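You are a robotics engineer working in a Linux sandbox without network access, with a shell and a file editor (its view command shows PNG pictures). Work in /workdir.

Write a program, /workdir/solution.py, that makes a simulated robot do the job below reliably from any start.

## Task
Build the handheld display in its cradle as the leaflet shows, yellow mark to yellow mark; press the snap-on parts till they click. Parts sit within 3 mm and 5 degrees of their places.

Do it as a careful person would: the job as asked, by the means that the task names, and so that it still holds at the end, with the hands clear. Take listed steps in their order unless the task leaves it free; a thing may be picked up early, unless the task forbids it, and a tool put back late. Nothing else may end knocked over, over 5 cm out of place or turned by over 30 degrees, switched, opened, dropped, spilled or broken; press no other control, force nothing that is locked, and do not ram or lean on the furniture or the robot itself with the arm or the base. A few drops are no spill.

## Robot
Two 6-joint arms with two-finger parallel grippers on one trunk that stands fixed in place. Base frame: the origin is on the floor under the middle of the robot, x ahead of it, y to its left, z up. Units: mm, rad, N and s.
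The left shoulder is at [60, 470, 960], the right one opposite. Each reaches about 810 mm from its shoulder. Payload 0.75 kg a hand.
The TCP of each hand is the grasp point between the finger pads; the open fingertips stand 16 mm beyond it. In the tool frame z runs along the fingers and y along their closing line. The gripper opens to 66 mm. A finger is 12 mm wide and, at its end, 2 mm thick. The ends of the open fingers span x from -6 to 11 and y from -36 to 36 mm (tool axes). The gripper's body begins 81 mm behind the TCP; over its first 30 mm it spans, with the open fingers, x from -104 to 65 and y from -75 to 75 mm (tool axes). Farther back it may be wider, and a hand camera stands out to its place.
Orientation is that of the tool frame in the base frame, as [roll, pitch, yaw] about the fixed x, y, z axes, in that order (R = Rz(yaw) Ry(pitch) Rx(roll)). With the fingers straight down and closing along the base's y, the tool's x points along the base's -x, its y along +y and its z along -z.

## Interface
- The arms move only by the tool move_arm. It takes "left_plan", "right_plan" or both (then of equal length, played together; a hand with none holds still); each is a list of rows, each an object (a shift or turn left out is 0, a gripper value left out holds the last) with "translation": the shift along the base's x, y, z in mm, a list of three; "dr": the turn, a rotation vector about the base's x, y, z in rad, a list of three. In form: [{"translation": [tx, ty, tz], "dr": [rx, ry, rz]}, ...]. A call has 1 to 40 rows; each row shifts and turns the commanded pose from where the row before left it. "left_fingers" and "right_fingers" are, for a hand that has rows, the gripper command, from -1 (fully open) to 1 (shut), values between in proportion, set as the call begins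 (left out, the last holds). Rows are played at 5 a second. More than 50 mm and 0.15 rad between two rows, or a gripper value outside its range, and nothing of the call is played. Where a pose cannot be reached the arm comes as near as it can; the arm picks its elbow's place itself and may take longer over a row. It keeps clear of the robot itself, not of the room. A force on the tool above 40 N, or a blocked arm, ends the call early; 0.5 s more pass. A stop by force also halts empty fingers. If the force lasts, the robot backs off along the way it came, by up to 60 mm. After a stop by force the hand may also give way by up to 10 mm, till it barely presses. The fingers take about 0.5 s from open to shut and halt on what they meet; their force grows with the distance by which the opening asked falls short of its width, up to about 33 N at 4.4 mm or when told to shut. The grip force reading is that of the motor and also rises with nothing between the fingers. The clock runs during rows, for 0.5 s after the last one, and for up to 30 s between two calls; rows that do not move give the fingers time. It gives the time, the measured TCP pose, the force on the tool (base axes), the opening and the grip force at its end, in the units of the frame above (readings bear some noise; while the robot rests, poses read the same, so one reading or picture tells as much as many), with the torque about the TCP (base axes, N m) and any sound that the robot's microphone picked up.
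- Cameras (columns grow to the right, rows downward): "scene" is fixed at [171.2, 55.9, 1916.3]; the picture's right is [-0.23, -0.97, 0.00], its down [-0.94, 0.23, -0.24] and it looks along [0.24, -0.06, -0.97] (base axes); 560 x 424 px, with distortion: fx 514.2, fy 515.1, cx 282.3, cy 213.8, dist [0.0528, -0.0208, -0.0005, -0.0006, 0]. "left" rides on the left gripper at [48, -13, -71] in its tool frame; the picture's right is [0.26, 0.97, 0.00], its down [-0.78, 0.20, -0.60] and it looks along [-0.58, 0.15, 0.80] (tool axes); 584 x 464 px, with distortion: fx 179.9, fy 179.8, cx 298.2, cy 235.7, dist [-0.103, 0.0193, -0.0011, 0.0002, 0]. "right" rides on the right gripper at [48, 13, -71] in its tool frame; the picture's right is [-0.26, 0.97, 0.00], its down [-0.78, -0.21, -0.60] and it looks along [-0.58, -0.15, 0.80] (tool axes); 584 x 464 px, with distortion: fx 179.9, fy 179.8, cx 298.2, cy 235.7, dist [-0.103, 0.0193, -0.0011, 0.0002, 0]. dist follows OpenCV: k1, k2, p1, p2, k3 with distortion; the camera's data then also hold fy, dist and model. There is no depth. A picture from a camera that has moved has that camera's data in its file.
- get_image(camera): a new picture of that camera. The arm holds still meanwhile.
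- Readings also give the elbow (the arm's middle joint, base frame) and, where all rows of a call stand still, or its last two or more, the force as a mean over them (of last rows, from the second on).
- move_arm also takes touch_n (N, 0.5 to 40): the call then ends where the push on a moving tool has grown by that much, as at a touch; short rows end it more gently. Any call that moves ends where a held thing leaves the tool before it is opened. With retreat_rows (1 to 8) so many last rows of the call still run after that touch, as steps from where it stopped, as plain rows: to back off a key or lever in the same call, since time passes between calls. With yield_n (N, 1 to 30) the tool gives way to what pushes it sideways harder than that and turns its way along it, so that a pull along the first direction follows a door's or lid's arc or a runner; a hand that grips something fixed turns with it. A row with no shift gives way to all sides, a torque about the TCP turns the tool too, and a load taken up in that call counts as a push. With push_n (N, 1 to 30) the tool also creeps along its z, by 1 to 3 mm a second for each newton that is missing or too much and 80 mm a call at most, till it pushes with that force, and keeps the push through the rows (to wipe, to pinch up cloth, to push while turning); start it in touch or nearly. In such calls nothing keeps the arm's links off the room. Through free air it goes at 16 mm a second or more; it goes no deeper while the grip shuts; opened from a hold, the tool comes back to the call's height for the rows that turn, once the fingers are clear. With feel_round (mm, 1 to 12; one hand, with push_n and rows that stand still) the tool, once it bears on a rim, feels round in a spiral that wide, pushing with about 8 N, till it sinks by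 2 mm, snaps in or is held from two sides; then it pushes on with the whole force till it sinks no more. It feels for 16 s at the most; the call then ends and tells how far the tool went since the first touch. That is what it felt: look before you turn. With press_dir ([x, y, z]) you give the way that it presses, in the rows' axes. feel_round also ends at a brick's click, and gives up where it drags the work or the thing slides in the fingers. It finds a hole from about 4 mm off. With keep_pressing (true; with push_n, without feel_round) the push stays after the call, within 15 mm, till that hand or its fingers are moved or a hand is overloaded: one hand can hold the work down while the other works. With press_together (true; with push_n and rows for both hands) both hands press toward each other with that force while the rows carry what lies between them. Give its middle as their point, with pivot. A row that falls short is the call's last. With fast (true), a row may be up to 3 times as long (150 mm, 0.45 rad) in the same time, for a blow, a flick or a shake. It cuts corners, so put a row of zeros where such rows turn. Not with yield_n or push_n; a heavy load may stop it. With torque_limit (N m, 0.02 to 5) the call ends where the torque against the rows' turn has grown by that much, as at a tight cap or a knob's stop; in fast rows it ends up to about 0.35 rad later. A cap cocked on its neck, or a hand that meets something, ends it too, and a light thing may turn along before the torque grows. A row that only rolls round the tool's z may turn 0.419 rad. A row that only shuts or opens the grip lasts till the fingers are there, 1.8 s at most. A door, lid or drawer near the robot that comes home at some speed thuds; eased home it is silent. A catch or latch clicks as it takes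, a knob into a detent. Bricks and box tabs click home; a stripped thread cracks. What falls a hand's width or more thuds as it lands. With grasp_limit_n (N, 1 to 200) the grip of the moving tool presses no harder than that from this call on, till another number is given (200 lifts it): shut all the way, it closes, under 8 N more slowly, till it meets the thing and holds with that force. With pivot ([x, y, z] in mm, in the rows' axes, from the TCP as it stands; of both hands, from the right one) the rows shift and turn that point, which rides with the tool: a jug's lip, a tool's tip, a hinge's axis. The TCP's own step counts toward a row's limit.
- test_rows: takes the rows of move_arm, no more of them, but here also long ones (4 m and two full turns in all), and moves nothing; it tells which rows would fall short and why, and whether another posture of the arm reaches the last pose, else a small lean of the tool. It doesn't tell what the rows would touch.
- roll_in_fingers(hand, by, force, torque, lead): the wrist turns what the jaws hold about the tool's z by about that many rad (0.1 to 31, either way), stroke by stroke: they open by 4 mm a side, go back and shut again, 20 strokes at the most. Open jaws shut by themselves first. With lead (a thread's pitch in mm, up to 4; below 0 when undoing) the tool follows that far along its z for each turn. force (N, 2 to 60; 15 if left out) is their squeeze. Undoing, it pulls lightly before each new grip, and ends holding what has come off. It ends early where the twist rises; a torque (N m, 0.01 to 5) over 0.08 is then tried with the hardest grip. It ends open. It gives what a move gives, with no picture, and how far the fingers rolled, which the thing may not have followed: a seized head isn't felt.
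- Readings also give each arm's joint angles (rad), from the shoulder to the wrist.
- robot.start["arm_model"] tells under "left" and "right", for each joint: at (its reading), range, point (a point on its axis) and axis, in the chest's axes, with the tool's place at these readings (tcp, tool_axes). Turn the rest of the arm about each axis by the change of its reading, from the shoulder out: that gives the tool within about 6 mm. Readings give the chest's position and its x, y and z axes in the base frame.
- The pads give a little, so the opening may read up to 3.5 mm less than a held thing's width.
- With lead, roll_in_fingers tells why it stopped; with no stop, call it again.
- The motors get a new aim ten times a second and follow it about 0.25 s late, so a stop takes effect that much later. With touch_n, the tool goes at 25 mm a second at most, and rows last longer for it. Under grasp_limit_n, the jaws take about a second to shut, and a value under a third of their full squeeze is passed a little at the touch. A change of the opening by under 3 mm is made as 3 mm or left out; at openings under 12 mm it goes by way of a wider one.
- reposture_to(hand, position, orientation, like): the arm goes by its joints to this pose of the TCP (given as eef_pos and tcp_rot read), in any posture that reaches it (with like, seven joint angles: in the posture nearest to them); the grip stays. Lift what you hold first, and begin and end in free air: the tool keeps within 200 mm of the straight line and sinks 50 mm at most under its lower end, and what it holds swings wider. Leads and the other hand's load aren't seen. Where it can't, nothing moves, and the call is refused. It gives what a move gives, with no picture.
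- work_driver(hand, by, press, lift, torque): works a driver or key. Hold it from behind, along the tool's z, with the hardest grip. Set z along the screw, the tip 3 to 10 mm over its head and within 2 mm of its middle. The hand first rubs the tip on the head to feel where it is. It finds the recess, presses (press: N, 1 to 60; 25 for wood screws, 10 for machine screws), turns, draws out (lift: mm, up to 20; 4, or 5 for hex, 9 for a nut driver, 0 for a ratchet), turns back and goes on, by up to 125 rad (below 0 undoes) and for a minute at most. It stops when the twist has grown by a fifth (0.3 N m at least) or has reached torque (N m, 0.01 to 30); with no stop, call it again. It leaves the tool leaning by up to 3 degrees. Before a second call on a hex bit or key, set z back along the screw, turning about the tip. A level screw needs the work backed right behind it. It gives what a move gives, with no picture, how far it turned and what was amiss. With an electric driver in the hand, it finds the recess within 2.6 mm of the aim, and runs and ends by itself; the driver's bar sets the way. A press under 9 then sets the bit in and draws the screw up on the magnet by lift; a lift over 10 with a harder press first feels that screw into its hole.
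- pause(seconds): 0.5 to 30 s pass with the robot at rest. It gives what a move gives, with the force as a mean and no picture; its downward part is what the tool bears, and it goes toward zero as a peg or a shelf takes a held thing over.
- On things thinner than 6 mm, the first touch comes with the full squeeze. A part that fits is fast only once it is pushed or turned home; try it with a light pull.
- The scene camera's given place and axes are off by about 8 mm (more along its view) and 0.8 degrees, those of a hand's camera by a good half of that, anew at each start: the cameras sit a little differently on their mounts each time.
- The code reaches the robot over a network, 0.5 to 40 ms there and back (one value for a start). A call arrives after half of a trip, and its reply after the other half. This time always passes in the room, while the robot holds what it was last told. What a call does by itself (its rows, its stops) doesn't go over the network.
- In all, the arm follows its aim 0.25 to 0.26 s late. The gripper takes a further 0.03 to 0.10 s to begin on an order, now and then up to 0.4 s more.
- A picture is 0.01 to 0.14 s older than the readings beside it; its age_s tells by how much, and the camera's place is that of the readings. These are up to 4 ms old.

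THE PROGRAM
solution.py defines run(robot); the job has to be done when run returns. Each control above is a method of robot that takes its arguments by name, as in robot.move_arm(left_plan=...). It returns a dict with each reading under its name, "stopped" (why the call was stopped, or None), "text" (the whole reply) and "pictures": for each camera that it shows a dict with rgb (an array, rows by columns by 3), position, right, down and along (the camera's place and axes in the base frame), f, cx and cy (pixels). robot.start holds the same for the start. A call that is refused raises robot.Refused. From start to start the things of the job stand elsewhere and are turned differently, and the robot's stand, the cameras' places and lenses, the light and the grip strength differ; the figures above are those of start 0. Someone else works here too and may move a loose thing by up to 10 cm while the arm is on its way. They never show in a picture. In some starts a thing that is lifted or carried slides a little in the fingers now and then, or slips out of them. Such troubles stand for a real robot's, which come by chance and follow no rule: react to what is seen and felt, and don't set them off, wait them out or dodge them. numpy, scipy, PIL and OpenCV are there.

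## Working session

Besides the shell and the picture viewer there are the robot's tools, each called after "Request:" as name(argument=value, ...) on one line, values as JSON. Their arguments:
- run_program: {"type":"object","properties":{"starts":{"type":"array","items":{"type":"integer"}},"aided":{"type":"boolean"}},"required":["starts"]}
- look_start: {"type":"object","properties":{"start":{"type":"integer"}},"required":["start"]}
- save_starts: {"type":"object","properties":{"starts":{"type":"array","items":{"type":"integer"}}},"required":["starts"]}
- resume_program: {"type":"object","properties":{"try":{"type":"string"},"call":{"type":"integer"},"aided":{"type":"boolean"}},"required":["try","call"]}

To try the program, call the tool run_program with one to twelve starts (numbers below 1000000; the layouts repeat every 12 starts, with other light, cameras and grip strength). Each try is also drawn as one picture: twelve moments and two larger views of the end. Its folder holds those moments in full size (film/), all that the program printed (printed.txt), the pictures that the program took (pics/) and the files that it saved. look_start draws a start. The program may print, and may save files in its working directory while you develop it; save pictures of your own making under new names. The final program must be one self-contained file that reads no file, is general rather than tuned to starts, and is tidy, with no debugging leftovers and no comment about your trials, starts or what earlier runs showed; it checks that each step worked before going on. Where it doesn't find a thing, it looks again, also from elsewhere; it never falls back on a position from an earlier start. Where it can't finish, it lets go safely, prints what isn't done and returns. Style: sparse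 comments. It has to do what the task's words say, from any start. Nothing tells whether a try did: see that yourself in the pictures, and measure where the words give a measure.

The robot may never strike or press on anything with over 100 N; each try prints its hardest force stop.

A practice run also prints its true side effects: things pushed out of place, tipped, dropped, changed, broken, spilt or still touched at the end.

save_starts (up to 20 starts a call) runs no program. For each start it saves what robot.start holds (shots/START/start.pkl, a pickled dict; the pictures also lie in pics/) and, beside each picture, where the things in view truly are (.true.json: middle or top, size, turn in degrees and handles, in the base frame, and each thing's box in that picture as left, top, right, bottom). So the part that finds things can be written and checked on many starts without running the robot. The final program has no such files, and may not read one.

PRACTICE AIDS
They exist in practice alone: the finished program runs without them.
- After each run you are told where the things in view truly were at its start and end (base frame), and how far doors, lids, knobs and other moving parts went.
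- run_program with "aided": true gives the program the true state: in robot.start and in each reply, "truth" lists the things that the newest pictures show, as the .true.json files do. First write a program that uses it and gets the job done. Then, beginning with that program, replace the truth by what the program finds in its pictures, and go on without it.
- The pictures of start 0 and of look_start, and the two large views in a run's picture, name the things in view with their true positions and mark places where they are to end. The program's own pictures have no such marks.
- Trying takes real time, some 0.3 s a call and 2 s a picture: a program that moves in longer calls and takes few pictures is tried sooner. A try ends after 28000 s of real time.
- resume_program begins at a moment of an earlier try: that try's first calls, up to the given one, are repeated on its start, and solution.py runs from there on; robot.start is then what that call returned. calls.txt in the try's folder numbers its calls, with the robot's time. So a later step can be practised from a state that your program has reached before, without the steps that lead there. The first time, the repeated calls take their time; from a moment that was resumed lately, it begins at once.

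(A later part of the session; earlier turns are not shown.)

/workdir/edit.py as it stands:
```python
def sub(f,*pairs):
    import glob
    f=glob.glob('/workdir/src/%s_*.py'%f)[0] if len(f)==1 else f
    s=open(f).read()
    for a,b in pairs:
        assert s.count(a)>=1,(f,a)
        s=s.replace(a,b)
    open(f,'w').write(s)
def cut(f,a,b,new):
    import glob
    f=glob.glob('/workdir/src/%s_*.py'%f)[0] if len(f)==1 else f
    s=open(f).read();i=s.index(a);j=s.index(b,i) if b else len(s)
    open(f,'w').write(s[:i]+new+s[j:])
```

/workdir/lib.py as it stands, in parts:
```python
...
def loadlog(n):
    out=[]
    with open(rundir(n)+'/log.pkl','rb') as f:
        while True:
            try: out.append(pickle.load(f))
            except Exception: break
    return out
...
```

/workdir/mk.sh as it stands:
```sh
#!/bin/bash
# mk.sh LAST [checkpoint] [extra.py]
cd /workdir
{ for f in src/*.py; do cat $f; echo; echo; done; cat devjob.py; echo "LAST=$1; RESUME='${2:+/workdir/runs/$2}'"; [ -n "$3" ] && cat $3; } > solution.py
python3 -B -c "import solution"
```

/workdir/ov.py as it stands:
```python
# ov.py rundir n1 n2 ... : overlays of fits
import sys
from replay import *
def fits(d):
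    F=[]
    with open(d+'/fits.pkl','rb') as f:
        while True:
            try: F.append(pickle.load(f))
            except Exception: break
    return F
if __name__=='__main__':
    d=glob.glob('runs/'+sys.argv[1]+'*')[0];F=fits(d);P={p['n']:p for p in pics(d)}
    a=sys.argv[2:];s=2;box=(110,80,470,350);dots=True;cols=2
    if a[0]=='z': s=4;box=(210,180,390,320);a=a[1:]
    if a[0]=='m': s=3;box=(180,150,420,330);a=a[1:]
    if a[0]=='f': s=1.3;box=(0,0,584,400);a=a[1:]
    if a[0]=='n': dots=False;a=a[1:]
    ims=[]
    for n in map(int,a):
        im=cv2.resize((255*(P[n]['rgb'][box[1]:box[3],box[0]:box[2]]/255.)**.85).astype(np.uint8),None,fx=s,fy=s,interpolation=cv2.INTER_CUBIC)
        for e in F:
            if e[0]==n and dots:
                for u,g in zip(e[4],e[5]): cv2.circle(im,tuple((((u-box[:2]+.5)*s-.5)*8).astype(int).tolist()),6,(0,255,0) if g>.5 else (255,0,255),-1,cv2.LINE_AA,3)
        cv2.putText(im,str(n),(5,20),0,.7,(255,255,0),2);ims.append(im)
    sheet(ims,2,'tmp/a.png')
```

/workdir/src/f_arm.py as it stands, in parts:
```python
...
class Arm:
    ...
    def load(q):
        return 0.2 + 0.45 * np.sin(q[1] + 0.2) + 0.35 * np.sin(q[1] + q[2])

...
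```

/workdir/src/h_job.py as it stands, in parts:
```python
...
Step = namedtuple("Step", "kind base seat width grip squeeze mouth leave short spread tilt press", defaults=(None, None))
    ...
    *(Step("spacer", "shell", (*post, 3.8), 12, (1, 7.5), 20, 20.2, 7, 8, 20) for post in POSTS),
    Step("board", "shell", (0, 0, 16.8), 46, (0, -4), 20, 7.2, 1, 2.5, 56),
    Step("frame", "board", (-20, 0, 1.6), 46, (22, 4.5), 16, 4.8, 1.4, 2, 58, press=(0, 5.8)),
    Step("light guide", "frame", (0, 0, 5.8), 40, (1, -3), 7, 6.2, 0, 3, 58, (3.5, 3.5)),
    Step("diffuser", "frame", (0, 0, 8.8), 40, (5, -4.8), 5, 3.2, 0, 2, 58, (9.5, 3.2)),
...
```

```bash
cd /workdir && cat exp17.py; cat exp16.py; cat exp18.py; cat show.py; cat pv.py
```

```text
SWEEP=6
class Done(Exception): pass
KEY={'knob':'wheel','red cap':'red key','yellow cap':'yellow key','green cap':'green key'}
def tr(kind): return [t for t in truth(KEY.get(kind,kind))]
def main(job,first):
    odd=int([t for t in job.things if t.kind=='shell'][0].T[0,3]>380)
    for s in STEPS:
        if s.kind in('shell','board','frame'):
            t=copy(job.built['cradle']);t.T=job.seat(s);job.built[s.kind]=t
    class B(dict):
        def __contains__(s,k): return k=='cradle'
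    job.built=B(job.built)
    for kind in (('speaker','red cap','screen','bezel','diffuser'),('battery','knob','green cap','spacer','board'))[odd]:
        step=[s for s in STEPS if s.kind==kind][0];state={'n':0}
        def put(arm,step,thing,turn):
            state['n']+=1
            if state['n']>1:
                job.put_down(arm,step,thing)
                if not thing.home:
                    pass
                raise Done
            spot=job.free_spot(thing);out=bearing(arm,spot)
            job.rise(arm,CARRY+40)
            if kind in('diffuser','board'): arm.move(pose((*spot[:2],790),leaning(out-arm.sign*.5,.5)))
            else:
                arm.move(pose((*spot[:2],880),leaning(out-arm.sign*.5+np.pi,-95*DEG)));arm.move(raised(arm.hand(),-50))
            arm.set_opening(66,rows=6);say('DROPPED',kind,tr(kind));job.rise(arm,880);arm.move(station(arm,SURVEY[0]))
            thing.holder=None;thing.T=flat(*spot)
            raise Lost('harness')
        job.put=put
        try: job.install(step)
        except Done: say('RESULT ok',kind,tr(kind))
        except Trouble as e: say('RESULT FAIL',kind,tr(kind))
        th=[t for t in job.things if t.kind.endswith(kind)][0]
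        if not th.home and th.kind==kind:
            try:
                arm,lean,skew,a,b=job.plan(step,th);job.take(arm,step,th,a,lean,skew)
                h=shifted(job.built['cradle'].T,(0,(-20 if kind=='speaker' else 0),9))@inv(th.T)
                h=pose(h[:3,3]*0+(500,-10,775),arm.hand()[:3,:3]);job.travel(arm,h);job.lower(arm,TIP,apply(h,TIP)-(0,0,10));arm.set_opening(wide(step));job.reset(th,th.pose(),spread(th,2,1,.02,.03));job.rise(arm)
            except Exception as e: say('aside',e)
    for arm in job.arms: job.park(arm)
SWEEP=3
def quiet(arm,rows,**k):
    try: arm.play(rows,**k)
    except Lost: pass
def trial(job,step,thing,lean,push,sq,ends=0,up=1.0):
    tag=(step.kind,lean,push,sq,ends,up);arm=job.arms[0]
    try:
        view=job.inspect(arm,thing)
        if not view: job.find(step,thing)
        held=step._replace(grip=(1,0))
        ways=[(h,arm) for arm in job.arms for h in (ends*np.pi/2,np.pi+ends*np.pi/2) if job.ease(arm,thing.T@grip_pose(held,h,lean*DEG),54,thing)]
        if not ways: say('RESULT unreachable',tag);return
        h,arm=ways[0];grip=grip_pose(held,h,lean*DEG)
        job.make_way(arm);job.travel(arm,raised(thing.T@grip,30));arm.set_opening(66 if ends else 50);job.inspect(arm,thing)
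        arm.move(raised(thing.T@grip,12),pace=8)
        job.lower(arm,TIP,apply(thing.T@grip,TIP)-(0,0,5),6)
        if push: arm.bear(push)
        say('pressed',tag,apply(arm.hand(),TIP)[2].round(2),(inv(thing.T)@arm.hand())[2,1].round(3)*40,arm.force)
        quiet(arm,[{}]*8,grasp_limit_n=sq,**{arm.side+'_fingers':1.0},**(dict(push_n=push,press_dir=[0,0,-1]) if push else {}))
        say('closed',arm.opening,arm.reply[arm.side+'_grip_force'],arm.force,truth(step.kind))
        quiet(arm,[{}]*3)
        say('closed',arm.opening,arm.reply[arm.side+'_grip_force'],arm.force,truth(step.kind))
        for k in range(3):
            quiet(arm,[{'translation':[0,0,up]}]*int(14/up))
            say('   up',apply(arm.hand(),TIP)[2].round(2),arm.opening,arm.reply[arm.side+'_grip_force'],arm.force)
        arm.look();say('RESULT',tag,arm.opening,truth(step.kind))
        arm.lose_control()
        if arm.opening>35:
            job.lower(arm,TIP,apply(arm.hand(),TIP)*(1,1,0)+(0,0,741));arm.set_opening(66)
    except Trouble as e: say('RESULT',tag,'trouble',e,truth(step.kind))
    arm.lose_control();arm.set_opening(66);job.rise(arm,810)
def main(job,first):
    for k,spot,variants in ((10,(370,-10,740),[(0,6,8),(0,3,8),(0,0,8),(0,3,12),(20,3,8),(20,0,12),(0,3,8,0,7),(0,3,8,1),(0,3,20),(20,3,20)]),
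                            (11,(370,60,740),[(20,0,6),(20,3,6),(0,0,6),(0,3,6),(0,3,12)])):
        step=STEPS[k];thing=[t for t in job.things if t.kind==step.kind][0]
        arm,lean,skew,a,b=job.plan(step,thing)
        job.take(arm,step,thing,a,lean,skew);thing.home=None
        job.free_spot=lambda t:np.array(spot,float)
        job.put_down(arm,step,thing)
        for v in variants: trial(job,step,thing,*v)
# show.py run [from to] [filter-out regex]: say.txt merged with truth of selected things
import sys,re
from lib import *
d=glob.glob('/workdir/runs/'+sys.argv[1]+'*')[0]
lo,hi=(int(sys.argv[2]),int(sys.argv[3])) if len(sys.argv)>3 else (0,99999)
skip=sys.argv[4] if len(sys.argv)>4 else 'see (cradle|shell)'
names=sys.argv[5].split(',') if len(sys.argv)>5 else []
T={e[0]:e[4].get('truth',[]) for e in loadlog(d)} if names else {}
last=None
for l in open(d+'/say.txt'):
    m=re.match(r'\d+',l)
    if not m: print(l.rstrip());continue
    n=int(m.group())
    if lo<=n<=hi and not re.search(skip,l):
        t=' | '.join('%s %s y%d t%d'%(t['name'].split()[-1][:5],' '.join('%d'%c for c in t['centre']),t.get('yaw',0),t.get('tilt',0)) for t in T.get(n,[]) if any(k in t['name'] for k in names))
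        print(re.sub(r'\[ ','[',re.sub(' +',' ',l.rstrip())),('  >> '+t) if t!=last and t else '');last=t
# pv.py RUN:n RUN:n ... : raw pictures (nearest picture at or after n)
import sys
from ov import *
import json
ims=[];C={}
box=(60,20,530,380);s=1.15;a=sys.argv[1:]
if a[0]=='z': box=(190,130,410,310);s=2.2;a=a[1:]
for x in a:
    r,n=x.split(':');d=glob.glob('runs/'+r+'*')[0]
    if d not in C: C[d]=pics(d)
    p=[p for p in C[d] if p['n']>=int(n)][0]
    im=cv2.resize(p['rgb'][box[1]:box[3],box[0]:box[2]],None,fx=s,fy=s,interpolation=cv2.INTER_CUBIC)
    cv2.putText(im,'%s:%d'%(r[-3:],p['n']),(5,20),0,.7,(255,255,0),2);ims.append(im)
sheet(ims,3,'tmp/a.png')
```

```bash
cd /workdir && cat > exp19.py <<'E'
SWEEP=6
E
python3 -c "
import pickle
for r in ('034_start144','034_start145'):
  for k in (2,7,8,9,10): print(r,k,pickle.load(open('runs/%s/cp_%d.pkl'%(r,k),'rb')))"; ./mk.sh 13 034_start144/cp_7.pkl exp19.py
```

```text
034_start144 2 158
034_start144 7 393
034_start144 8 429
034_start144 9 517
034_start144 10 590
034_start145 2 146
034_start145 7 374
034_start145 8 413
034_start145 9 477
034_start145 10 549
```

Request:
resume_program(try="034_start144", call=393, aided=true)

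```text
start 144: the program ran to its end; ended at 957 s after 155 calls; force stops 0; side effects: none; picture: runs/037_start144/film.png
truly, at the start (base frame, mm): back shell middle [356.0, -126.0, 752.0], turned -111.0 degrees; round speaker middle [441.0, -402.0, 745.0], turned -122.0 degrees; white spacer middle [631.0, -244.0, 752.0], turned -87.0 degrees; white spacer middle [634.0, -296.0, 752.0], turned -87.0 degrees; white spacer middle [636.0, -348.0, 752.0], turned -87.0 degrees; white spacer middle [639.0, -400.0, 752.0], turned -87.0 degrees; circuit board middle [342.0, 342.0, 771.0], turned -100.0 degrees; light guide middle [434.0, 365.0, 758.0], turned -105.0 degrees; diffuser middle [414.0, 275.0, 757.0], turned -102.0 degrees; black screen middle [395.0, 185.0, 758.0], turned -99.0 degrees; battery middle [372.0, -347.0, 745.0], turned -84.0 degrees; backlight frame middle [311.0, 200.0, 763.0], turned -102.0 degrees; steel bezel middle [497.0, 257.0, 756.0], turned -102.0 degrees; front cover middle [475.0, -222.0, 751.0], turned -102.0 degrees; red key cap middle [681.0, -241.0, 752.0], turned -87.0 degrees; yellow key cap middle [684.0, -293.0, 752.0], turned -87.0 degrees
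truly, at the end (base frame, mm): back shell middle [519.0, -10.0, 768.0], turned -90.0 degrees; circuit board middle [514.0, -10.0, 787.0], turned -90.0 degrees; light guide middle [434.0, 365.0, 758.0], turned -105.0 degrees; diffuser middle [414.0, 275.0, 757.0], turned -102.0 degrees; black screen middle [395.0, 185.0, 758.0], turned -99.0 degrees; backlight frame middle [311.0, 200.0, 763.0], turned -102.0 degrees; steel bezel middle [497.0, 257.0, 756.0], turned -102.0 degrees; front cover middle [475.0, -222.0, 751.0], turned -102.0 degrees; red key cap middle [682.0, -241.0, 752.0], turned -87.0 degrees; yellow key cap middle [684.0, -293.0, 752.0], turned -87.0 degrees; green key cap middle [687.0, -345.0, 752.0], turned -87.0 degrees; black wheel cap middle [690.0, -397.0, 754.0], turned -87.0 degrees; panel holder middle [414.0, 275.0, 748.0], turned -102.0 degrees; tare key middle [409.0, -852.0, 791.0], slid to -0.0 (shut 0.0, open 2.0); peg holder middle [661.0, -320.0, 745.0], turned -87.0 degrees; bench scale middle [335.0, -910.0, 778.0], turned 90.0 degrees
truly, parts that move: tare key slides from 0 (shut) to 2 (open) mm: -0 at the start, -0 to -0 on the way, -0 at the end
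the board is not in its place
the board is nowhere to be seen
the board is nowhere to be seen
the board is nowhere to be seen
GAVE UP the board could not be fitted
```

```bash
cd /workdir && python3 show.py 037 390 470 'see (cradle)' 'board,shell' | cut -c1-190 | head -70; python3 show.py 034_start144 393 430 'see (cradle)' 'board,shell' | cut -c1-190 | tail -25
```

```text
393 CHECKPOINT 7 
393 board left [30. 0. 0. 0.] 
398 see board OK 0.70 n606 s0 [-0. -1. -0.2 -0.7 -0.6 1. ]   >> shell 500 -9 762 y-90 t0 | board 342 342 771 y-100 t0
401 see board OK 0.71 n617 s0 [0. 0. 0.2 0.5 -0. -1.1] 
401 nudge [-0.2 0.1 15.8] F [1. -0.2 4.3] 
402 nudge [-0.3 0.2 13.6] F [1.3 1.3 4. ] 
403 nudge [-0.3 0.3 10.7] F [1.7 0. 3.3] 
404 nudge [-0.8 -0.5 7.2] F [2.5 0.2 3.5] 
405 nudge [-0. -0.2 4.4] F [-6.4 -0.4 2.8] 
406 nudge [0.8 -0.4 3.1] F [1.3 -0.3 3.2] 
407 nudge [-0.3 0. 1.2] F [-3.1 -0.4 4.1] 
408 nudge [0.2 0.3 0.5] F [-1.8 0. 3. ] 
409 nudge [0.4 -0.1 0.4] F [-2.7 0.9 3.5] 
410 gripped 45.0 19.4 [-4.7 1.6 4.6]   >> shell 500 -9 762 y-90 t0 | board 343 341 772 y-100 t0
415 see shell OK 0.67 n170 s1 [-0.1 0. -0.2 -1.7 0.9 -3. ]   >> shell 500 -9 762 y-90 t0 | board 381 -16 838 y-90 t0
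415 see board OK 0.66 n607 s0 [0.1 -0.1 0.2 -1.9 -1.9 -3.1] 
418 see shell OK 0.68 n18 s17 [-0.3 -1.6 -0.4 1.8 0.4 -6.6]   >> shell 500 -9 762 y-90 t0 | board 499 -10 816 y-90 t1
418 see board OK 0.70 n606 s0 [0. -0. 0. 0.5 0.5 -0.2] 
420 see shell OK 0.75 n18 s2 [-0.3 -0.5 -0.2 0.1 0.4 2.8]   >> shell 500 -9 762 y-90 t0 | board 500 -10 802 y-90 t0
420 see board OK 0.71 n587 s0 [0. -0. 0. 0.5 0.4 -0.2] 
420 hover [1.4 0.9 20.9 5. -3.7 -2.3] 
420 nudge [1. -1.3 19.9] F [3.3 -2.4 2.6] 
421 nudge [0. -0.1 16.7] F [3.2 -3.1 1.4]   >> shell 500 -9 762 y-90 t0 | board 499 -9 798 y-90 t0
422 nudge [-0.4 0.4 12.4] F [-5.2 3.6 1.3]   >> shell 500 -9 762 y-90 t0 | board 498 -9 794 y-90 t1
423 nudge [0.3 -0.3 10.8] F [1.2 -0.7 2.2]   >> shell 500 -9 762 y-90 t0 | board 499 -9 792 y-90 t0
424 nudge [-0.1 0.3 8.1] F [-2.9 2.7 2.6]   >> shell 500 -9 762 y-90 t0 | board 499 -9 790 y-90 t0
425 nudge [-0.3 0.3 6.9] F [-7.7 6.5 3.8]   >> shell 500 -9 762 y-90 t0 | board 498 -9 788 y-90 t1
426 nudge [0.6 -0. 5.8] F [1.8 -0.8 2.9]   >> shell 500 -9 762 y-90 t0 | board 499 -9 787 y-90 t0
427 nudge [0.2 0.2 2.8] F [-6.9 8.3 2.8]   >> shell 499 -9 762 y-90 t0 | board 499 -9 784 y-90 t0
428 nudge [0.5 0.2 0.3] F [-0.9 1.4 2.6]   >> shell 499 -9 762 y-90 t0 | board 499 -9 782 y-90 t0
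428 down [-0.2 0.5 1.3 1.1 -1.7 3.9] 
433 see shell NO 0.10 n166 s0 [-0.1 -0.6 -0.1 0. -0. 3.3]   >> shell 519 -10 768 y-90 t13 | board 514 -10 787 y-90 t13
433 see board NO 0.20 n481 s0 [1.3 -1.2 0.5 1. 0.4 -8.6] 
433 left False [-0. 0. 0. 0. 0. 0.] 
433 TROUBLE the board is not in its place 
438 sight [(0.36, [517.0, -12.0, 769.0], 'board'), (0.0, [498.0, -11.0, 767.0], 'board')] 
442 sight [(0.0, [498.0, -11.0, 767.0], 'board')] 
448 sight [] 
453 sight [(0.26, [518.0, -10.0, 766.0], 'board')] 
457 sight [(0.0, [498.0, -11.0, 767.0], 'board')] 
463 sight [] 
468 sight [] 
404 nudge [0. 1. 4.1] F [-2.1 -1.4 2.8] 
405 nudge [-0.3 -0.3 2.7] F [-2.9 1.3 4.1] 
406 nudge [0.2 -0.5 1.9] F [-0.1 -0.1 3.4] 
407 nudge [-0.3 0.6 0.4] F [-0.8 -1.2 3.7] 
408 nudge [-0.1 0.3 0.5] F [-1.5 1.3 3.2] 
409 nudge [-0.2 -0.1 -0.7] F [-2.8 0.9 3.4] 
410 gripped 45.0 18.9 [-4.9 1.1 6.3]   >> shell 500 -9 762 y-90 t0 | board 342 341 772 y-100 t0
415 see shell OK 0.72 n167 s1 [-0.1 0. -0.1 -0.9 1.6 -5.3]   >> shell 500 -9 762 y-90 t0 | board 381 -17 838 y-90 t1
415 see board OK 0.66 n610 s0 [0.3 -0.1 0.2 2.1 -3.4 -0.3] 
418 see shell NO 0.00 n0 s0 [0. 0. 0. 0. 0. 0.]   >> shell 500 -9 762 y-90 t0 | board 502 -10 818 y-90 t0
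418 see board OK 0.71 n594 s0 [0. -0. 0. 0.7 -0. -0.1] 
420 see shell OK 0.75 n22 s1 [-0.2 0.3 0.4 0.6 0.3 0.7]   >> shell 500 -9 762 y-90 t0 | board 499 -10 799 y-90 t1
420 see board OK 0.69 n601 s0 [0. -0. -0.1 -0.4 0.7 -0.3] 
420 hover [0.2 -1.8 17.9 -3.2 -1.8 -2. ] 
420 nudge [-1.7 -0.1 16.9] F [1.2 -1.1 2.8] 
421 nudge [0.6 0.5 14.8] F [-13. 10.7 1.6]   >> shell 500 -9 762 y-90 t0 | board 501 -9 797 y-90 t1
422 nudge [-0.4 -0.4 7. ] F [-10.1 8.8 2.3]   >> shell 500 -9 762 y-90 t0 | board 500 -10 789 y-90 t1
423 nudge [-0.5 -0.1 2.6] F [-6.4 4.3 1.6]   >> shell 500 -9 762 y-90 t0 | board 500 -9 785 y-90 t1
424 nudge [-0.1 0.2 0.1] F [-8.5 7.1 2.5]   >> shell 500 -9 762 y-90 t0 | board 501 -9 782 y-90 t1
424 down [-0.2 -0.1 1.1 -10.4 5.3 -5.6] 
429 see shell OK 0.63 n165 s1 [0. 0.1 0.4 0.1 -0.3 -2.5]   >> shell 500 -9 762 y-90 t0 | board 501 -9 781 y-90 t0
429 see board OK 0.77 n476 s0 [-0.1 -0. -0.4 1.4 -1.2 -7.3] 
429 left True [-0.1 -0. -0.2 0.4 -0.3 -7. ] 
429 CHECKPOINT 8 
429 frame left [30. 0. 180. 0.] 
```

```bash
cd /workdir && grep -n 'Step("' tmp/src_v5/h_job.py; python3 - <<'E'
from edit import *
sub('h',('Step("board", "shell", (0, 0, 16.8), 46, (0, -4), 20, 7.2, 1, 2.5, 56)','Step("board", "shell", (0, 0, 16.8), 46, (0, -2.5), 20, 7.2, 1, 2.5, 56)'))
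E
```

```text
9:    Step("shell", "cradle", (0, 0, 10), 57.7, (0, 5), 25, 10.5, 0, 2.5, 66),
10:    Step("speaker", "shell", (30.2, 0, 3.9), 27.7, (1, 5), 20, 3, 0, 1.8, 35, 3.5),
11:    Step("battery", "shell", (-20, 0, 3.7), 33.5, (2, 4), 20, 3, 1, 1.3, 39, press=(0, 9.8)),
12:    *(Step("spacer", "shell", (*post, 3.8), 12, (1, 7.5), 20, 20.2, 7, 8, 20) for post in POSTS),
13:    Step("board", "shell", (0, 0, 16.8), 46, (0, -2), 20, 7.2, 1, 2.5, 56),
14:    Step("frame", "board", (-20, 0, 1.6), 46, (22, 6.5), 16, 4.8, 1.4, 2, 58, press=(0, 5.8)),
15:    Step("light guide", "frame", (0, 0, 5.8), 40, (1, -0.7), 7, 6.2, 0, 3, 58, 3.5),
16:    Step("diffuser", "frame", (0, 0, 8.8), 40, (1, -2), 4, 3.2, 0, 2, 58, 3.2),
17:    Step("screen", "frame", (0, 0, 9.8), 40, (1, -1.5), 6, 2.2, 0, 1.5, 58, 3),
18:    Step("bezel", "frame", (0, 0, 8), 50.4, (1, 0.5), 12, 4, 1, 2, 60, press=(41, 5)),
19:    Step("cover", "shell", (0, 0, 13.5), 58, (0, 8), 25, 12, 0.5, 3, 66, press=(44, 22)),
22:    Step("knob", "board", (54, 0, 20), 21.5, (1, 7), 20, 8.8, 0.7, 4, 28, press=(0, 16))]
```

```bash
cd /workdir && python3 - <<'E'
from edit import *
sub('h',('46, (0, -2.5), 20','46, (0, -2), 20'),('40, (1, -3), 7','40, (1, -2.5), 7'))
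E
./mk.sh 13 034_start144/cp_8.pkl exp19.py
```

```text
(no output)
```

Request:
resume_program(try="034_start144", call=429, aided=true)

```text
start 144: the program ran to its end; ended at 1101 s after 344 calls; force stops 0; side effects: none; picture: runs/038_start144/film.png
truly, at the start (base frame, mm): back shell middle [356.0, -126.0, 752.0], turned -111.0 degrees; round speaker middle [441.0, -402.0, 745.0], turned -122.0 degrees; white spacer middle [631.0, -244.0, 752.0], turned -87.0 degrees; white spacer middle [634.0, -296.0, 752.0], turned -87.0 degrees; white spacer middle [636.0, -348.0, 752.0], turned -87.0 degrees; white spacer middle [639.0, -400.0, 752.0], turned -87.0 degrees; circuit board middle [342.0, 342.0, 771.0], turned -100.0 degrees; light guide middle [434.0, 365.0, 758.0], turned -105.0 degrees; diffuser middle [414.0, 275.0, 757.0], turned -102.0 degrees; black screen middle [395.0, 185.0, 758.0], turned -99.0 degrees; battery middle [372.0, -347.0, 745.0], turned -84.0 degrees; backlight frame middle [311.0, 200.0, 763.0], turned -102.0 degrees; steel bezel middle [497.0, 257.0, 756.0], turned -102.0 degrees; front cover middle [475.0, -222.0, 751.0], turned -102.0 degrees; red key cap middle [681.0, -241.0, 752.0], turned -87.0 degrees; yellow key cap middle [684.0, -293.0, 752.0], turned -87.0 degrees
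truly, at the end (base frame, mm): back shell middle [500.0, -11.0, 762.0], turned -90.0 degrees; circuit board middle [501.0, -11.0, 781.0], turned -90.0 degrees; black screen middle [501.0, 8.0, 779.0], turned -90.0 degrees; steel bezel middle [501.0, 9.0, 780.0], turned -90.0 degrees; front cover middle [475.0, -222.0, 751.0], turned -102.0 degrees; red key cap middle [682.0, -241.0, 752.0], turned -87.0 degrees; yellow key cap middle [684.0, -293.0, 752.0], turned -87.0 degrees; green key cap middle [687.0, -345.0, 752.0], turned -87.0 degrees; black wheel cap middle [690.0, -397.0, 754.0], turned -87.0 degrees; panel holder middle [414.0, 275.0, 748.0], turned -102.0 degrees; tare key middle [409.0, -852.0, 791.0], slid to -0.0 (shut 0.0, open 2.0); peg holder middle [661.0, -320.0, 745.0], turned -87.0 degrees; bench scale middle [335.0, -910.0, 778.0], turned 90.0 degrees
truly, parts that move: tare key slides from 0 (shut) to 2 (open) mm: -0 at the start, -0 to -0 on the way, -0 at the end
```

```bash
cd /workdir; python3 show.py 038 428 800 'see (cradle|shell|board)|nudge' 'guide,diffuser,screen,bezel' | cut -c1-215 | head -120
```

```text
429 CHECKPOINT 8 
429 frame left [30. 0. 180. 0.] 
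433 see frame OK 0.87 n119 s1 [-0.8 -2.5 -0. -1.1 -1.6 0.7]   >> guide 434 365 758 y-105 t0 | diffu 414 275 757 y-102 t0 | scree 395 185 758 y-99 t0 | bezel 497 257 756 y-102 t0
436 see frame OK 0.86 n96 s1 [0.2 0.2 0.5 -1.5 -1. -2.9] 
447 gripped 45.4 14.5 [-3.6 1.4 4.9] 
452 see frame OK 0.87 n75 s19 [-0.3 -0.3 -1.8 3.4 67.9 -7.9] 
455 see frame OK 0.79 n70 s1 [0.1 -0.2 -0.1 -5.8 0.7 -1.2] 
457 see frame OK 0.79 n74 s0 [0.1 -0.1 -0.2 1.4 -2.1 0.8] 
457 hover [-0.3 -0. 17.1 3.3 -5.5 -1.7] 
473 down [1. 0.7 2. -0.8 -0.6 -1.9] 
478 see frame OK 0.88 n81 s2 [0.4 0.4 2.1 0.2 0.1 -2.9] 
478 left True [0.3 0.3 1.1 0.1 -0.1 -2.6] 
488 touch [0.7 -0.2 1. ] 
489 press 4 [0.1 -0.3 -0.4] F [-8.5 6.3 12.9] 
490 press 8 [0.1 -0.3 -0.6] F [-9. 7.1 16.8] 
491 press 12 [0.2 -0.4 -1. ] F [-4.6 3.7 20.8] 
492 press 16 [0.1 -0.4 -1. ] F [-4.9 2.6 22.9] 
493 TEXT ['heard: snap'] 
493 press 20 [-0. -0.1 -1.8] F [-2.5 1.9 26. ] 
498 see frame OK 0.86 n85 s1 [0.2 -0.1 0.7 -0. 0.6 2.4] 
498 left True [0.1 -0.1 0.1 0. 0. 1.6] 
498 CHECKPOINT 9 
498 light guide left [30. 0. 180. 0.] 
502 see light guide OK 0.90 n94 s0 [-1.5 -1.1 -0.3 -0.2 0.3 -3.2] 
505 see light guide OK 0.91 n78 s0 [-0.2 -0.1 -0.2 -0.9 -0.1 0.6] 
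514 gripped 39.2 8.8 [-1.6 0.1 4.8]   >> guide 433 365 759 y-105 t0 | diffu 414 275 757 y-102 t0 | scree 395 185 758 y-99 t0 | bezel 497 257 756 y-102 t0
519 see frame OK 0.76 n69 s1 [0.1 0.1 -0.1 0.5 0.4 1.8]   >> guide 380 -18 824 y-90 t6 | diffu 414 275 757 y-102 t0 | scree 395 185 758 y-99 t0 | bezel 497 257 756 y-102 t0
519 see light guide OK 0.91 n61 s0 [-0.2 -0.1 -0.4 -2. 6.1 -2. ] 
522 see frame OK 0.90 n16 s0 [0. 0.2 0.1 -0.1 0.1 -0.5]   >> guide 500 11 816 y-90 t6 | diffu 414 275 757 y-102 t0 | scree 395 185 758 y-99 t0 | bezel 497 257 756 y-102 t0
522 see light guide OK 0.76 n61 s0 [-0.1 -0. 0. 1.6 -0.6 0.2] 
524 see frame OK 0.86 n30 s1 [-0. 0.1 0.1 -0.4 -0.3 1.9]   >> guide 500 11 797 y-90 t6 | diffu 414 275 757 y-102 t0 | scree 395 185 758 y-99 t0 | bezel 497 257 756 y-102 t0
524 see light guide NO 0.50 n58 s0 [0.3 -0.1 0.9 -1.1 -3.1 0.7] 
524 hover [-1.5 -1.1 20.9 -83.7 60.4 1.6] 
543 slide [-1.4 -0.6 -1.2] F [-6.3 5.9 2.2]   >> guide 500 10 778 y-90 t6 | diffu 414 275 757 y-102 t0 | scree 395 185 758 y-99 t0 | bezel 497 257 756 y-102 t0
544 slide [-0.1 0.4 1.1] F [-13.6 11. 1.3]   >> guide 501 9 781 y-90 t6 | diffu 414 275 757 y-102 t0 | scree 395 185 758 y-99 t0 | bezel 497 257 756 y-102 t0
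545 slide [0.9 0.8 0.7] F [-12.6 10.4 3.4]   >> guide 502 8 780 y-90 t6 | diffu 414 275 757 y-102 t0 | scree 395 185 758 y-99 t0 | bezel 497 257 756 y-102 t0
545 down [1.1 0.9 4.4 -92.1 61.8 2.2] 
556 touch [0.9 1.2 0.8]   >> guide 502 8 776 y-90 t0 | diffu 414 275 757 y-102 t0 | scree 395 185 758 y-99 t0 | bezel 497 257 756 y-102 t0
557 height -1 0.7272928397731295 [-6.8 5.8 6.2] 
571 touch [1.4 1.9 0.5] 
572 height 1 0.49699826225526245 [-12.6 9.8 6.3] 
577 see frame OK 0.88 n77 s0 [0. 0.1 0.4 -0. -0. -0.3] 
577 see light guide OK 0.88 n18 s2 [0. 0.6 -0.1 0. -0. -0.7] 
577 left True [-0. 0.3 -0. -0. -0. -0.1] 
577 CHECKPOINT 10 
577 diffuser left [36. 0. 180. 0.] 
581 see diffuser OK 0.90 n95 s0 [-0.7 -0.3 -0.3 0. 0.9 -3.4] 
584 see diffuser OK 0.91 n78 s1 [0.3 -0.3 -0.3 -0.4 -0.4 -1. ] 
592 gripped 39.6 6.2 [-4.4 0.4 2.5]   >> guide 502 8 776 y-90 t0 | diffu 415 275 758 y-102 t0 | scree 395 185 758 y-99 t0 | bezel 497 257 756 y-102 t0
597 see frame OK 0.79 n67 s2 [-0. -0. 0.1 3.3 0. -0.9]   >> guide 502 8 776 y-90 t0 | diffu 379 -20 821 y-91 t12 | scree 395 185 758 y-99 t0 | bezel 497 257 756 y-102 t0
597 see diffuser OK 0.91 n62 s12 [-0.1 0. -2.5 11.4 27.1 1.5] 
601 see frame OK 0.87 n16 s1 [0.2 0.1 0. -0. 0.2 -2.2]   >> guide 502 8 776 y-90 t0 | diffu 499 11 815 y-91 t11 | scree 395 185 758 y-99 t0 | bezel 497 257 756 y-102 t0
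601 see diffuser OK 0.80 n57 s5 [0.2 -0.2 -0.9 -6.7 -0.7 -3.5] 
603 see frame OK 0.88 n32 s1 [0. 0.1 0. -0.2 0.3 -1.2]   >> guide 502 8 776 y-90 t0 | diffu 499 10 795 y-90 t11 | scree 395 185 758 y-99 t0 | bezel 497 257 756 y-102 t0
603 see diffuser NO 0.58 n43 s0 [0.2 -0. -0.1 0.1 -0.1 0.5] 
603 hover [-1.3 -1.8 18.1 -85.6 166.2 0.9] 
611 slide [-1.5 -1.3 -0.5] F [-8.4 8.2 6.1]   >> guide 502 8 776 y-90 t1 | diffu 500 10 783 y-90 t9 | scree 395 185 758 y-99 t0 | bezel 497 257 756 y-102 t0
612 slide [-0.2 0.3 -0.4] F [-13.1 11.9 6.6]   >> guide 502 8 776 y-90 t1 | diffu 502 8 783 y-90 t8 | scree 395 185 758 y-99 t0 | bezel 497 257 756 y-102 t0
613 slide [0.3 0.7 -0.8] F [-14.2 12.9 6.1]   >> guide 502 8 776 y-90 t3 | diffu 502 8 782 y-90 t8 | scree 395 185 758 y-99 t0 | bezel 497 257 756 y-102 t0
613 down [0.8 0.9 5.2 -80. 155.8 -1.3] 
623 touch [0.4 0.7 0.7]   >> guide 502 8 776 y-90 t0 | diffu 502 8 778 y-90 t0 | scree 395 185 758 y-99 t0 | bezel 497 257 756 y-102 t0
624 height -1 0.5881678477762371 [-3.6 3.8 7.4] 
638 touch [-0. 0.9 0.5]   >> guide 501 8 776 y-90 t0 | diffu 500 8 778 y-90 t0 | scree 395 185 758 y-99 t0 | bezel 497 257 756 y-102 t0
639 height 1 0.5585834376564272 [-9.6 9.9 6.3]   >> guide 501 8 776 y-90 t0 | diffu 501 8 778 y-90 t0 | scree 395 185 758 y-99 t0 | bezel 497 257 756 y-102 t0
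644 see frame OK 0.87 n74 s0 [-0. -0.1 0.4 0. 0.1 -1.1] 
644 see diffuser OK 0.92 n18 s1 [-0. -0. 0.2 -0. 0. -0.4] 
644 left True [-0. -0. 0.1 -0. 0. -0.2] 
644 CHECKPOINT 11 
644 screen left [33. 0. 0. 0.] 
648 see screen OK 0.74 n170 s26 [-1.6 -11.8 -0.3 0.2 -1.1 -141.1] 
651 see screen OK 0.79 n130 s2 [0.3 -0.5 -0.1 0.7 -1. 0.2] 
660 gripped 39.6 4.5 [-1.8 1.7 4. ]   >> guide 501 8 776 y-90 t0 | diffu 501 8 778 y-90 t0 | scree 396 185 758 y-99 t0 | bezel 497 257 756 y-102 t0
665 see frame OK 0.79 n62 s2 [-0.1 0.1 -0.3 0.6 -1.2 2.3]   >> guide 501 8 776 y-90 t0 | diffu 501 8 778 y-90 t0 | scree 379 -20 824 y-90 t9 | bezel 497 257 756 y-102 t0
665 see screen OK 0.81 n113 s1 [-0.1 -0.2 0. 1.3 -9.4 -0.3] 
668 see frame OK 0.91 n14 s0 [0. 0.1 0.1 0. 0.1 -1.7]   >> guide 501 8 776 y-90 t0 | diffu 501 8 778 y-90 t0 | scree 501 10 818 y-90 t9 | bezel 497 257 756 y-102 t0
668 see screen OK 0.77 n111 s0 [-0. -0.1 -0.1 -1.8 -1.1 0.9] 
670 see frame OK 0.88 n31 s1 [0.1 0.1 0. -0.3 0.3 0.4]   >> guide 501 8 776 y-90 t0 | diffu 501 8 778 y-90 t0 | scree 499 9 799 y-90 t10 | bezel 497 257 756 y-102 t0
670 see screen OK 0.85 n110 s0 [0.1 -0. 0.1 2.6 -0.3 -0.2] 
670 hover [-1. -2.1 18.8 -75.1 146.5 -0.3] 
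678 slide [-0.9 0.2 -1.4] F [-12.9 11.3 3.2]   >> guide 502 8 776 y-90 t0 | diffu 501 8 778 y-90 t0 | scree 501 9 784 y-90 t8 | bezel 497 257 756 y-102 t0
679 slide [0.3 0.8 -1.5] F [-15.5 15.6 5.1]   >> guide 502 8 776 y-90 t1 | diffu 501 8 778 y-90 t1 | scree 502 8 784 y-90 t8 | bezel 497 257 756 y-102 t0
679 down [0.7 1.1 4.4 -80.9 149.7 -2. ] 
689 touch [0.7 1.5 0.8]   >> guide 502 8 776 y-90 t0 | diffu 501 8 778 y-90 t0 | scree 502 8 779 y-90 t0 | bezel 497 257 756 y-102 t0
690 height -1 0.8013210127075148 [-7.1 7.6 6.7] 
703 touch [0.5 1.2 0.8]   >> guide 502 8 776 y-90 t0 | diffu 501 8 778 y-90 t0 | scree 501 8 779 y-90 t0 | bezel 497 257 756 y-102 t0
704 height 1 0.6784618276267231 [-12.4 11. 5.8] 
709 see frame OK 0.85 n76 s0 [-0. -0. 0.4 0.1 0. 0.2] 
709 see screen OK 0.74 n130 s2 [0.4 -0.1 -0.5 -0. -0.5 -4.1] 
709 left True [0.2 -0.1 -0.1 -0. -0. -2.6] 
709 CHECKPOINT 12 
709 bezel left [30. 0. 180. 0.] 
713 see bezel OK 0.69 n210 s1 [0.3 0.9 -0.8 -0.9 1.2 -3.5] 
716 see bezel OK 0.69 n180 s1 [-0.4 -0.2 -0.6 -0.1 -0.7 -1.2] 
724 gripped 49.7 9.7 [-7.2 1.8 2.3]   >> guide 502 8 776 y-90 t0 | diffu 501 8 778 y-90 t0 | scree 501 8 779 y-90 t0 | bezel 498 257 756 y-102 t0
729 see frame OK 0.76 n50 s4 [-0.1 -0.2 0.3 4.9 -0. 1.8]   >> guide 502 8 776 y-90 t0 | diffu 501 8 778 y-90 t0 | scree 501 8 779 y-90 t0 | bezel 381 -18 826 y-90 t0
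729 see bezel OK 0.64 n222 s2 [0.1 0. 0.7 -20.3 7.2 -5.1] 
732 see frame OK 0.84 n32 s1 [0.1 -0.4 0.2 -0.3 -0.1 1.9]   >> guide 502 8 776 y-90 t0 | diffu 501 8 778 y-90 t0 | scree 501 8 779 y-90 t0 | bezel 500 8 814 y-90 t1
732 see bezel NO 0.56 n193 s0 [0.1 0.2 0.3 -3.3 1.3 1.6] 
734 see frame NO 0.00 n4 s0 [0.2 0.2 0. -0.2 0. 1.5]   >> guide 502 8 776 y-90 t0 | diffu 501 8 778 y-90 t0 | scree 501 8 779 y-90 t0 | bezel 501 9 796 y-89 t0
734 see bezel NO 0.45 n214 s0 [0. 0.2 0.2 -6.1 4.6 3.2] 
734 hover [0.2 0.2 16.2 -4.7 -0.2 0.3] 
741 down [-0.3 -0. 1. -9. 4. 2.8]   >> guide 501 8 776 y-90 t0 | diffu 501 9 778 y-90 t0 | scree 501 8 779 y-90 t0 | bezel 501 9 781 y-89 t0
746 see frame NO 0.00 n0 s0 [0. 0. 0. 0. 0. 0.] 
746 see bezel OK 0.78 n213 s2 [-0.4 -0.4 1.7 -0.3 -0.4 4.9] 
746 left True [-0.3 -0.3 0.9 -0.1 -0.1 4.4] 
762 touch [1.8 2.1 1. ]   >> guide 502 8 776 y-90 t0 | diffu 501 8 778 y-90 t0 | scree 501 8 779 y-90 t0 | bezel 501 8 780 y-90 t0
763 press 4 [-0. 0. -0.2] F [4.9 -3.3 13.1] 
764 press 8 [-0.1 0.1 -0.2] F [0.8 -0.9 15.1] 
765 press 12 [-0.2 0.2 -0.3] F [0.9 -0.2 17.8]   >> guide 502 8 775 y-90 t0 | diffu 501 8 777 y-90 t0 | scree 501 8 779 y-90 t0 | bezel 501 8 780 y-90 t0
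766 TEXT ['heard: snap']   >> guide 501 8 775 y-90 t0 | diffu 501 8 777 y-90 t0 | scree 501 8 779 y-90 t0 | bezel 501 9 779 y-89 t0
766 press 16 [-0.7 0.7 -1.4] F [-1.5 1.3 20.8] 
771 see frame NO 0.00 n0 s0 [0. 0. 0. 0. 0. 0.]   >> guide 501 8 776 y-90 t0 | diffu 501 9 778 y-90 t0 | scree 501 8 779 y-90 t0 | bezel 501 9 780 y-90 t0
771 see bezel OK 0.81 n213 s0 [0. -0.1 0.3 0. 0.2 3.9] 
771 left True [0. -0. 0.1 0. 0. 2.4] 
771 CHECKPOINT 13 
771 ALL DONE 
```

```bash
cd /workdir && cat > t52.py <<'E'
from lib import *
import glob,re
for r,n,side,name in (('027_start121',638,'left','bezel'),('029_start134',139,'right','battery'),('029_start135',63,'right','shell'),('034_start142',1120,'right','green'),('034_start146',440,'left','frame'),('034_start147',346,'right','spacer'),('027_start124',893,'right','red key')):
    L={e[0]:e for e in loadlog('runs/'+r)}
    print(r,name)
    for k in range(n-9,n+1):
        e=L[k];rows=e[3].get(side+'_plan',[])
        print('  ',k,e[1],len(rows),'t%.1f'%e[4]['clock'],np.round(e[4][side+'_eef_pos']),e[4][side+'_gripper_width'],e[3].get(side+'_fingers',''),(e[4]['stopped'] or '')[:18]) if k>n-7 else 0
    for k in range(n,n+12):
        t=[(t['centre'],t.get('tilt')) for t in L[k][4].get('truth',[]) if name in t['name']]
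        if L[k][1]=='get_image': print('   truth',t);break
E
python3 t52.py
```

```text
027_start121 bezel
   632 move_arm 1 t932.6 [588. 350. 782.] 66.0  
   633 move_arm 1 t933.4 [588. 350. 779.] 66.0  
   634 move_arm 1 t934.1 [587. 348. 778.] 66.0  
   635 move_arm 10 t937.8 [588. 349. 777.] 49.6 1.0 
   636 move_arm 12 t940.8 [587. 348. 846.] 49.6  
   637 move_arm 3 t941.9 [586. 348. 856.] 49.6  
   638 move_arm 21 t947.1 [433.   4. 856.] 22.6  stopped in row 19 
   truth [([437.0, 8.0, 753.0], 15)]
029_start134 battery
   133 move_arm 1 t301.9 [523. -28. 785.] 26.3  
   134 move_arm 7 t303.9 [522. -29. 814.] 26.3  
   135 move_arm 6 t305.6 [521. -29. 844.] 26.3  
   136 move_arm 11 t308.4 [380. -11. 844.] 26.3  
   137 move_arm 4 t309.7 [379. -10. 836.] 26.3  Traceback (most recent call last):
  File "/workdir/t52.py", line 8, in <module>
    print('  ',k,e[1],len(rows),'t%.1f'%e[4]['clock'],np.round(e[4][side+'_eef_pos']),e[4][side+'_gripper_width'],e[3].get(side+'_fingers',''),(e[4]['stopped'] or '')[:18]) if k>n-7 else 0
                                        ~~~~^^^^^^^^^
KeyError: 'clock'
```

```bash
cd /workdir && sed -i "s/e\[4\]\['clock'\]/e[4].get('clock',0)/; s/np.round(e\[4\]\[side+'_eef_pos'\]),e\[4\]\[side+'_gripper_width'\]/np.round(e[4].get(side+'_eef_pos',0)),e[4].get(side+'_gripper_width')/" t52.py && python3 t52.py | tail -56
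```

```text
   638 move_arm 21 t947.1 [433.   4. 856.] 22.6  stopped in row 19 
   truth [([437.0, 8.0, 753.0], 15)]
029_start134 battery
   133 move_arm 1 t301.9 [523. -28. 785.] 26.3  
   134 move_arm 7 t303.9 [522. -29. 814.] 26.3  
   135 move_arm 6 t305.6 [521. -29. 844.] 26.3  
   136 move_arm 11 t308.4 [380. -11. 844.] 26.3  
   137 move_arm 4 t309.7 [379. -10. 836.] 26.3  
   138 get_image 0 t0.0 0 None  
   139 move_arm 7 t312.0 [460. -30. 833.] 0.0  stopped in row 4 (
   truth [([456.0, -430.0, 745.0], 0)]
029_start135 shell
   57 move_arm 1 t206.2 [ 367. -247.  765.] 66.0  
   58 move_arm 1 t206.9 [ 367. -247.  763.] 66.0  
   59 move_arm 1 t207.7 [ 368. -247.  762.] 66.0  
   60 move_arm 1 t208.4 [ 368. -247.  761.] 66.0  
   61 move_arm 1 t209.1 [ 368. -246.  760.] 66.0  
   62 move_arm 10 t211.9 [ 369. -246.  760.] 57.0 1.0 
   63 move_arm 13 t214.8 [ 368. -243.  805.] 4.7  stopped in row 8 (
   truth [([370.0, -239.0, 752.0], 0)]
034_start142 green
   1114 move_arm 3 t1519.7 [ 671. -348.  851.] 12.1  
   1115 move_arm 40 t1528.3 [ 522. -128.  847.] 12.1  
   1116 move_arm 32 t1535.2 [375. -11. 844.] 12.1  
   1117 move_arm 4 t1536.6 [375. -11. 833.] 12.1  
   1118 get_image 0 t0.0 0 None  
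   1119 move_arm 5 t1538.6 [374. -12. 850.] 12.1  
   1120 move_arm 7 t1540.4 [431. -26. 850.] 0.0  stopped in row 4 (
   truth [([403.0, 26.0, 746.0], 0)]
034_start146 frame
   434 move_arm 1 t695.6 [438. 237. 789.] 59.9  
   435 move_arm 1 t696.4 [435. 238. 786.] 59.9  
   436 move_arm 1 t697.1 [437. 237. 784.] 59.9  
   437 move_arm 1 t697.9 [437. 237. 782.] 59.9  
   438 move_arm 1 t698.6 [437. 237. 781.] 59.9  
   439 move_arm 10 t701.8 [440. 236. 781.] 45.1 1.0 
   440 move_arm 11 t704.7 [437. 236. 832.] 17.0  stopped in row 9 (
   truth [([401.0, 194.0, 751.0], 19)]
034_start147 spacer
   340 move_arm 1 t568.4 [ 606. -399.  774.] 26.2  
   341 move_arm 1 t569.1 [ 610. -399.  770.] 26.2  
   342 move_arm 1 t569.9 [ 608. -399.  768.] 26.2  
   343 move_arm 10 t573.0 [ 608. -401.  768.] 10.6 1.0 
   344 move_arm 12 t575.9 [ 606. -401.  834.] 10.6  
   345 move_arm 3 t577.0 [ 605. -400.  844.] 10.6  
   346 move_arm 25 t581.2 [ 496. -123.  843.] 0.0  stopped in row 16 
   truth [([485.0, -70.0, 760.0], 0), ([485.0, 50.0, 760.0], 0), ([514.0, 49.0, 760.0], 0), ([530.0, -224.0, 746.0], 0)]
027_start124 red key
   887 move_arm 0 t1249.1 [ 386. -519.  937.] 65.9  
   888 get_image 0 t0.0 0 None  
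   889 move_arm 0 t1250.2 [ 386. -519.  937.] 65.9  
   890 move_arm 0 t1250.9 [ 386. -519.  937.] 65.9  
   891 move_arm 0 t1251.7 [ 386. -519.  937.] 65.9  
   892 move_arm 0 t1252.7 [ 386. -519.  937.] 65.9  
   893 move_arm 0 t1256.0 [ 386. -519.  938.] 65.9  
   truth [([602.0, -47.0, 746.0], 95)]
```

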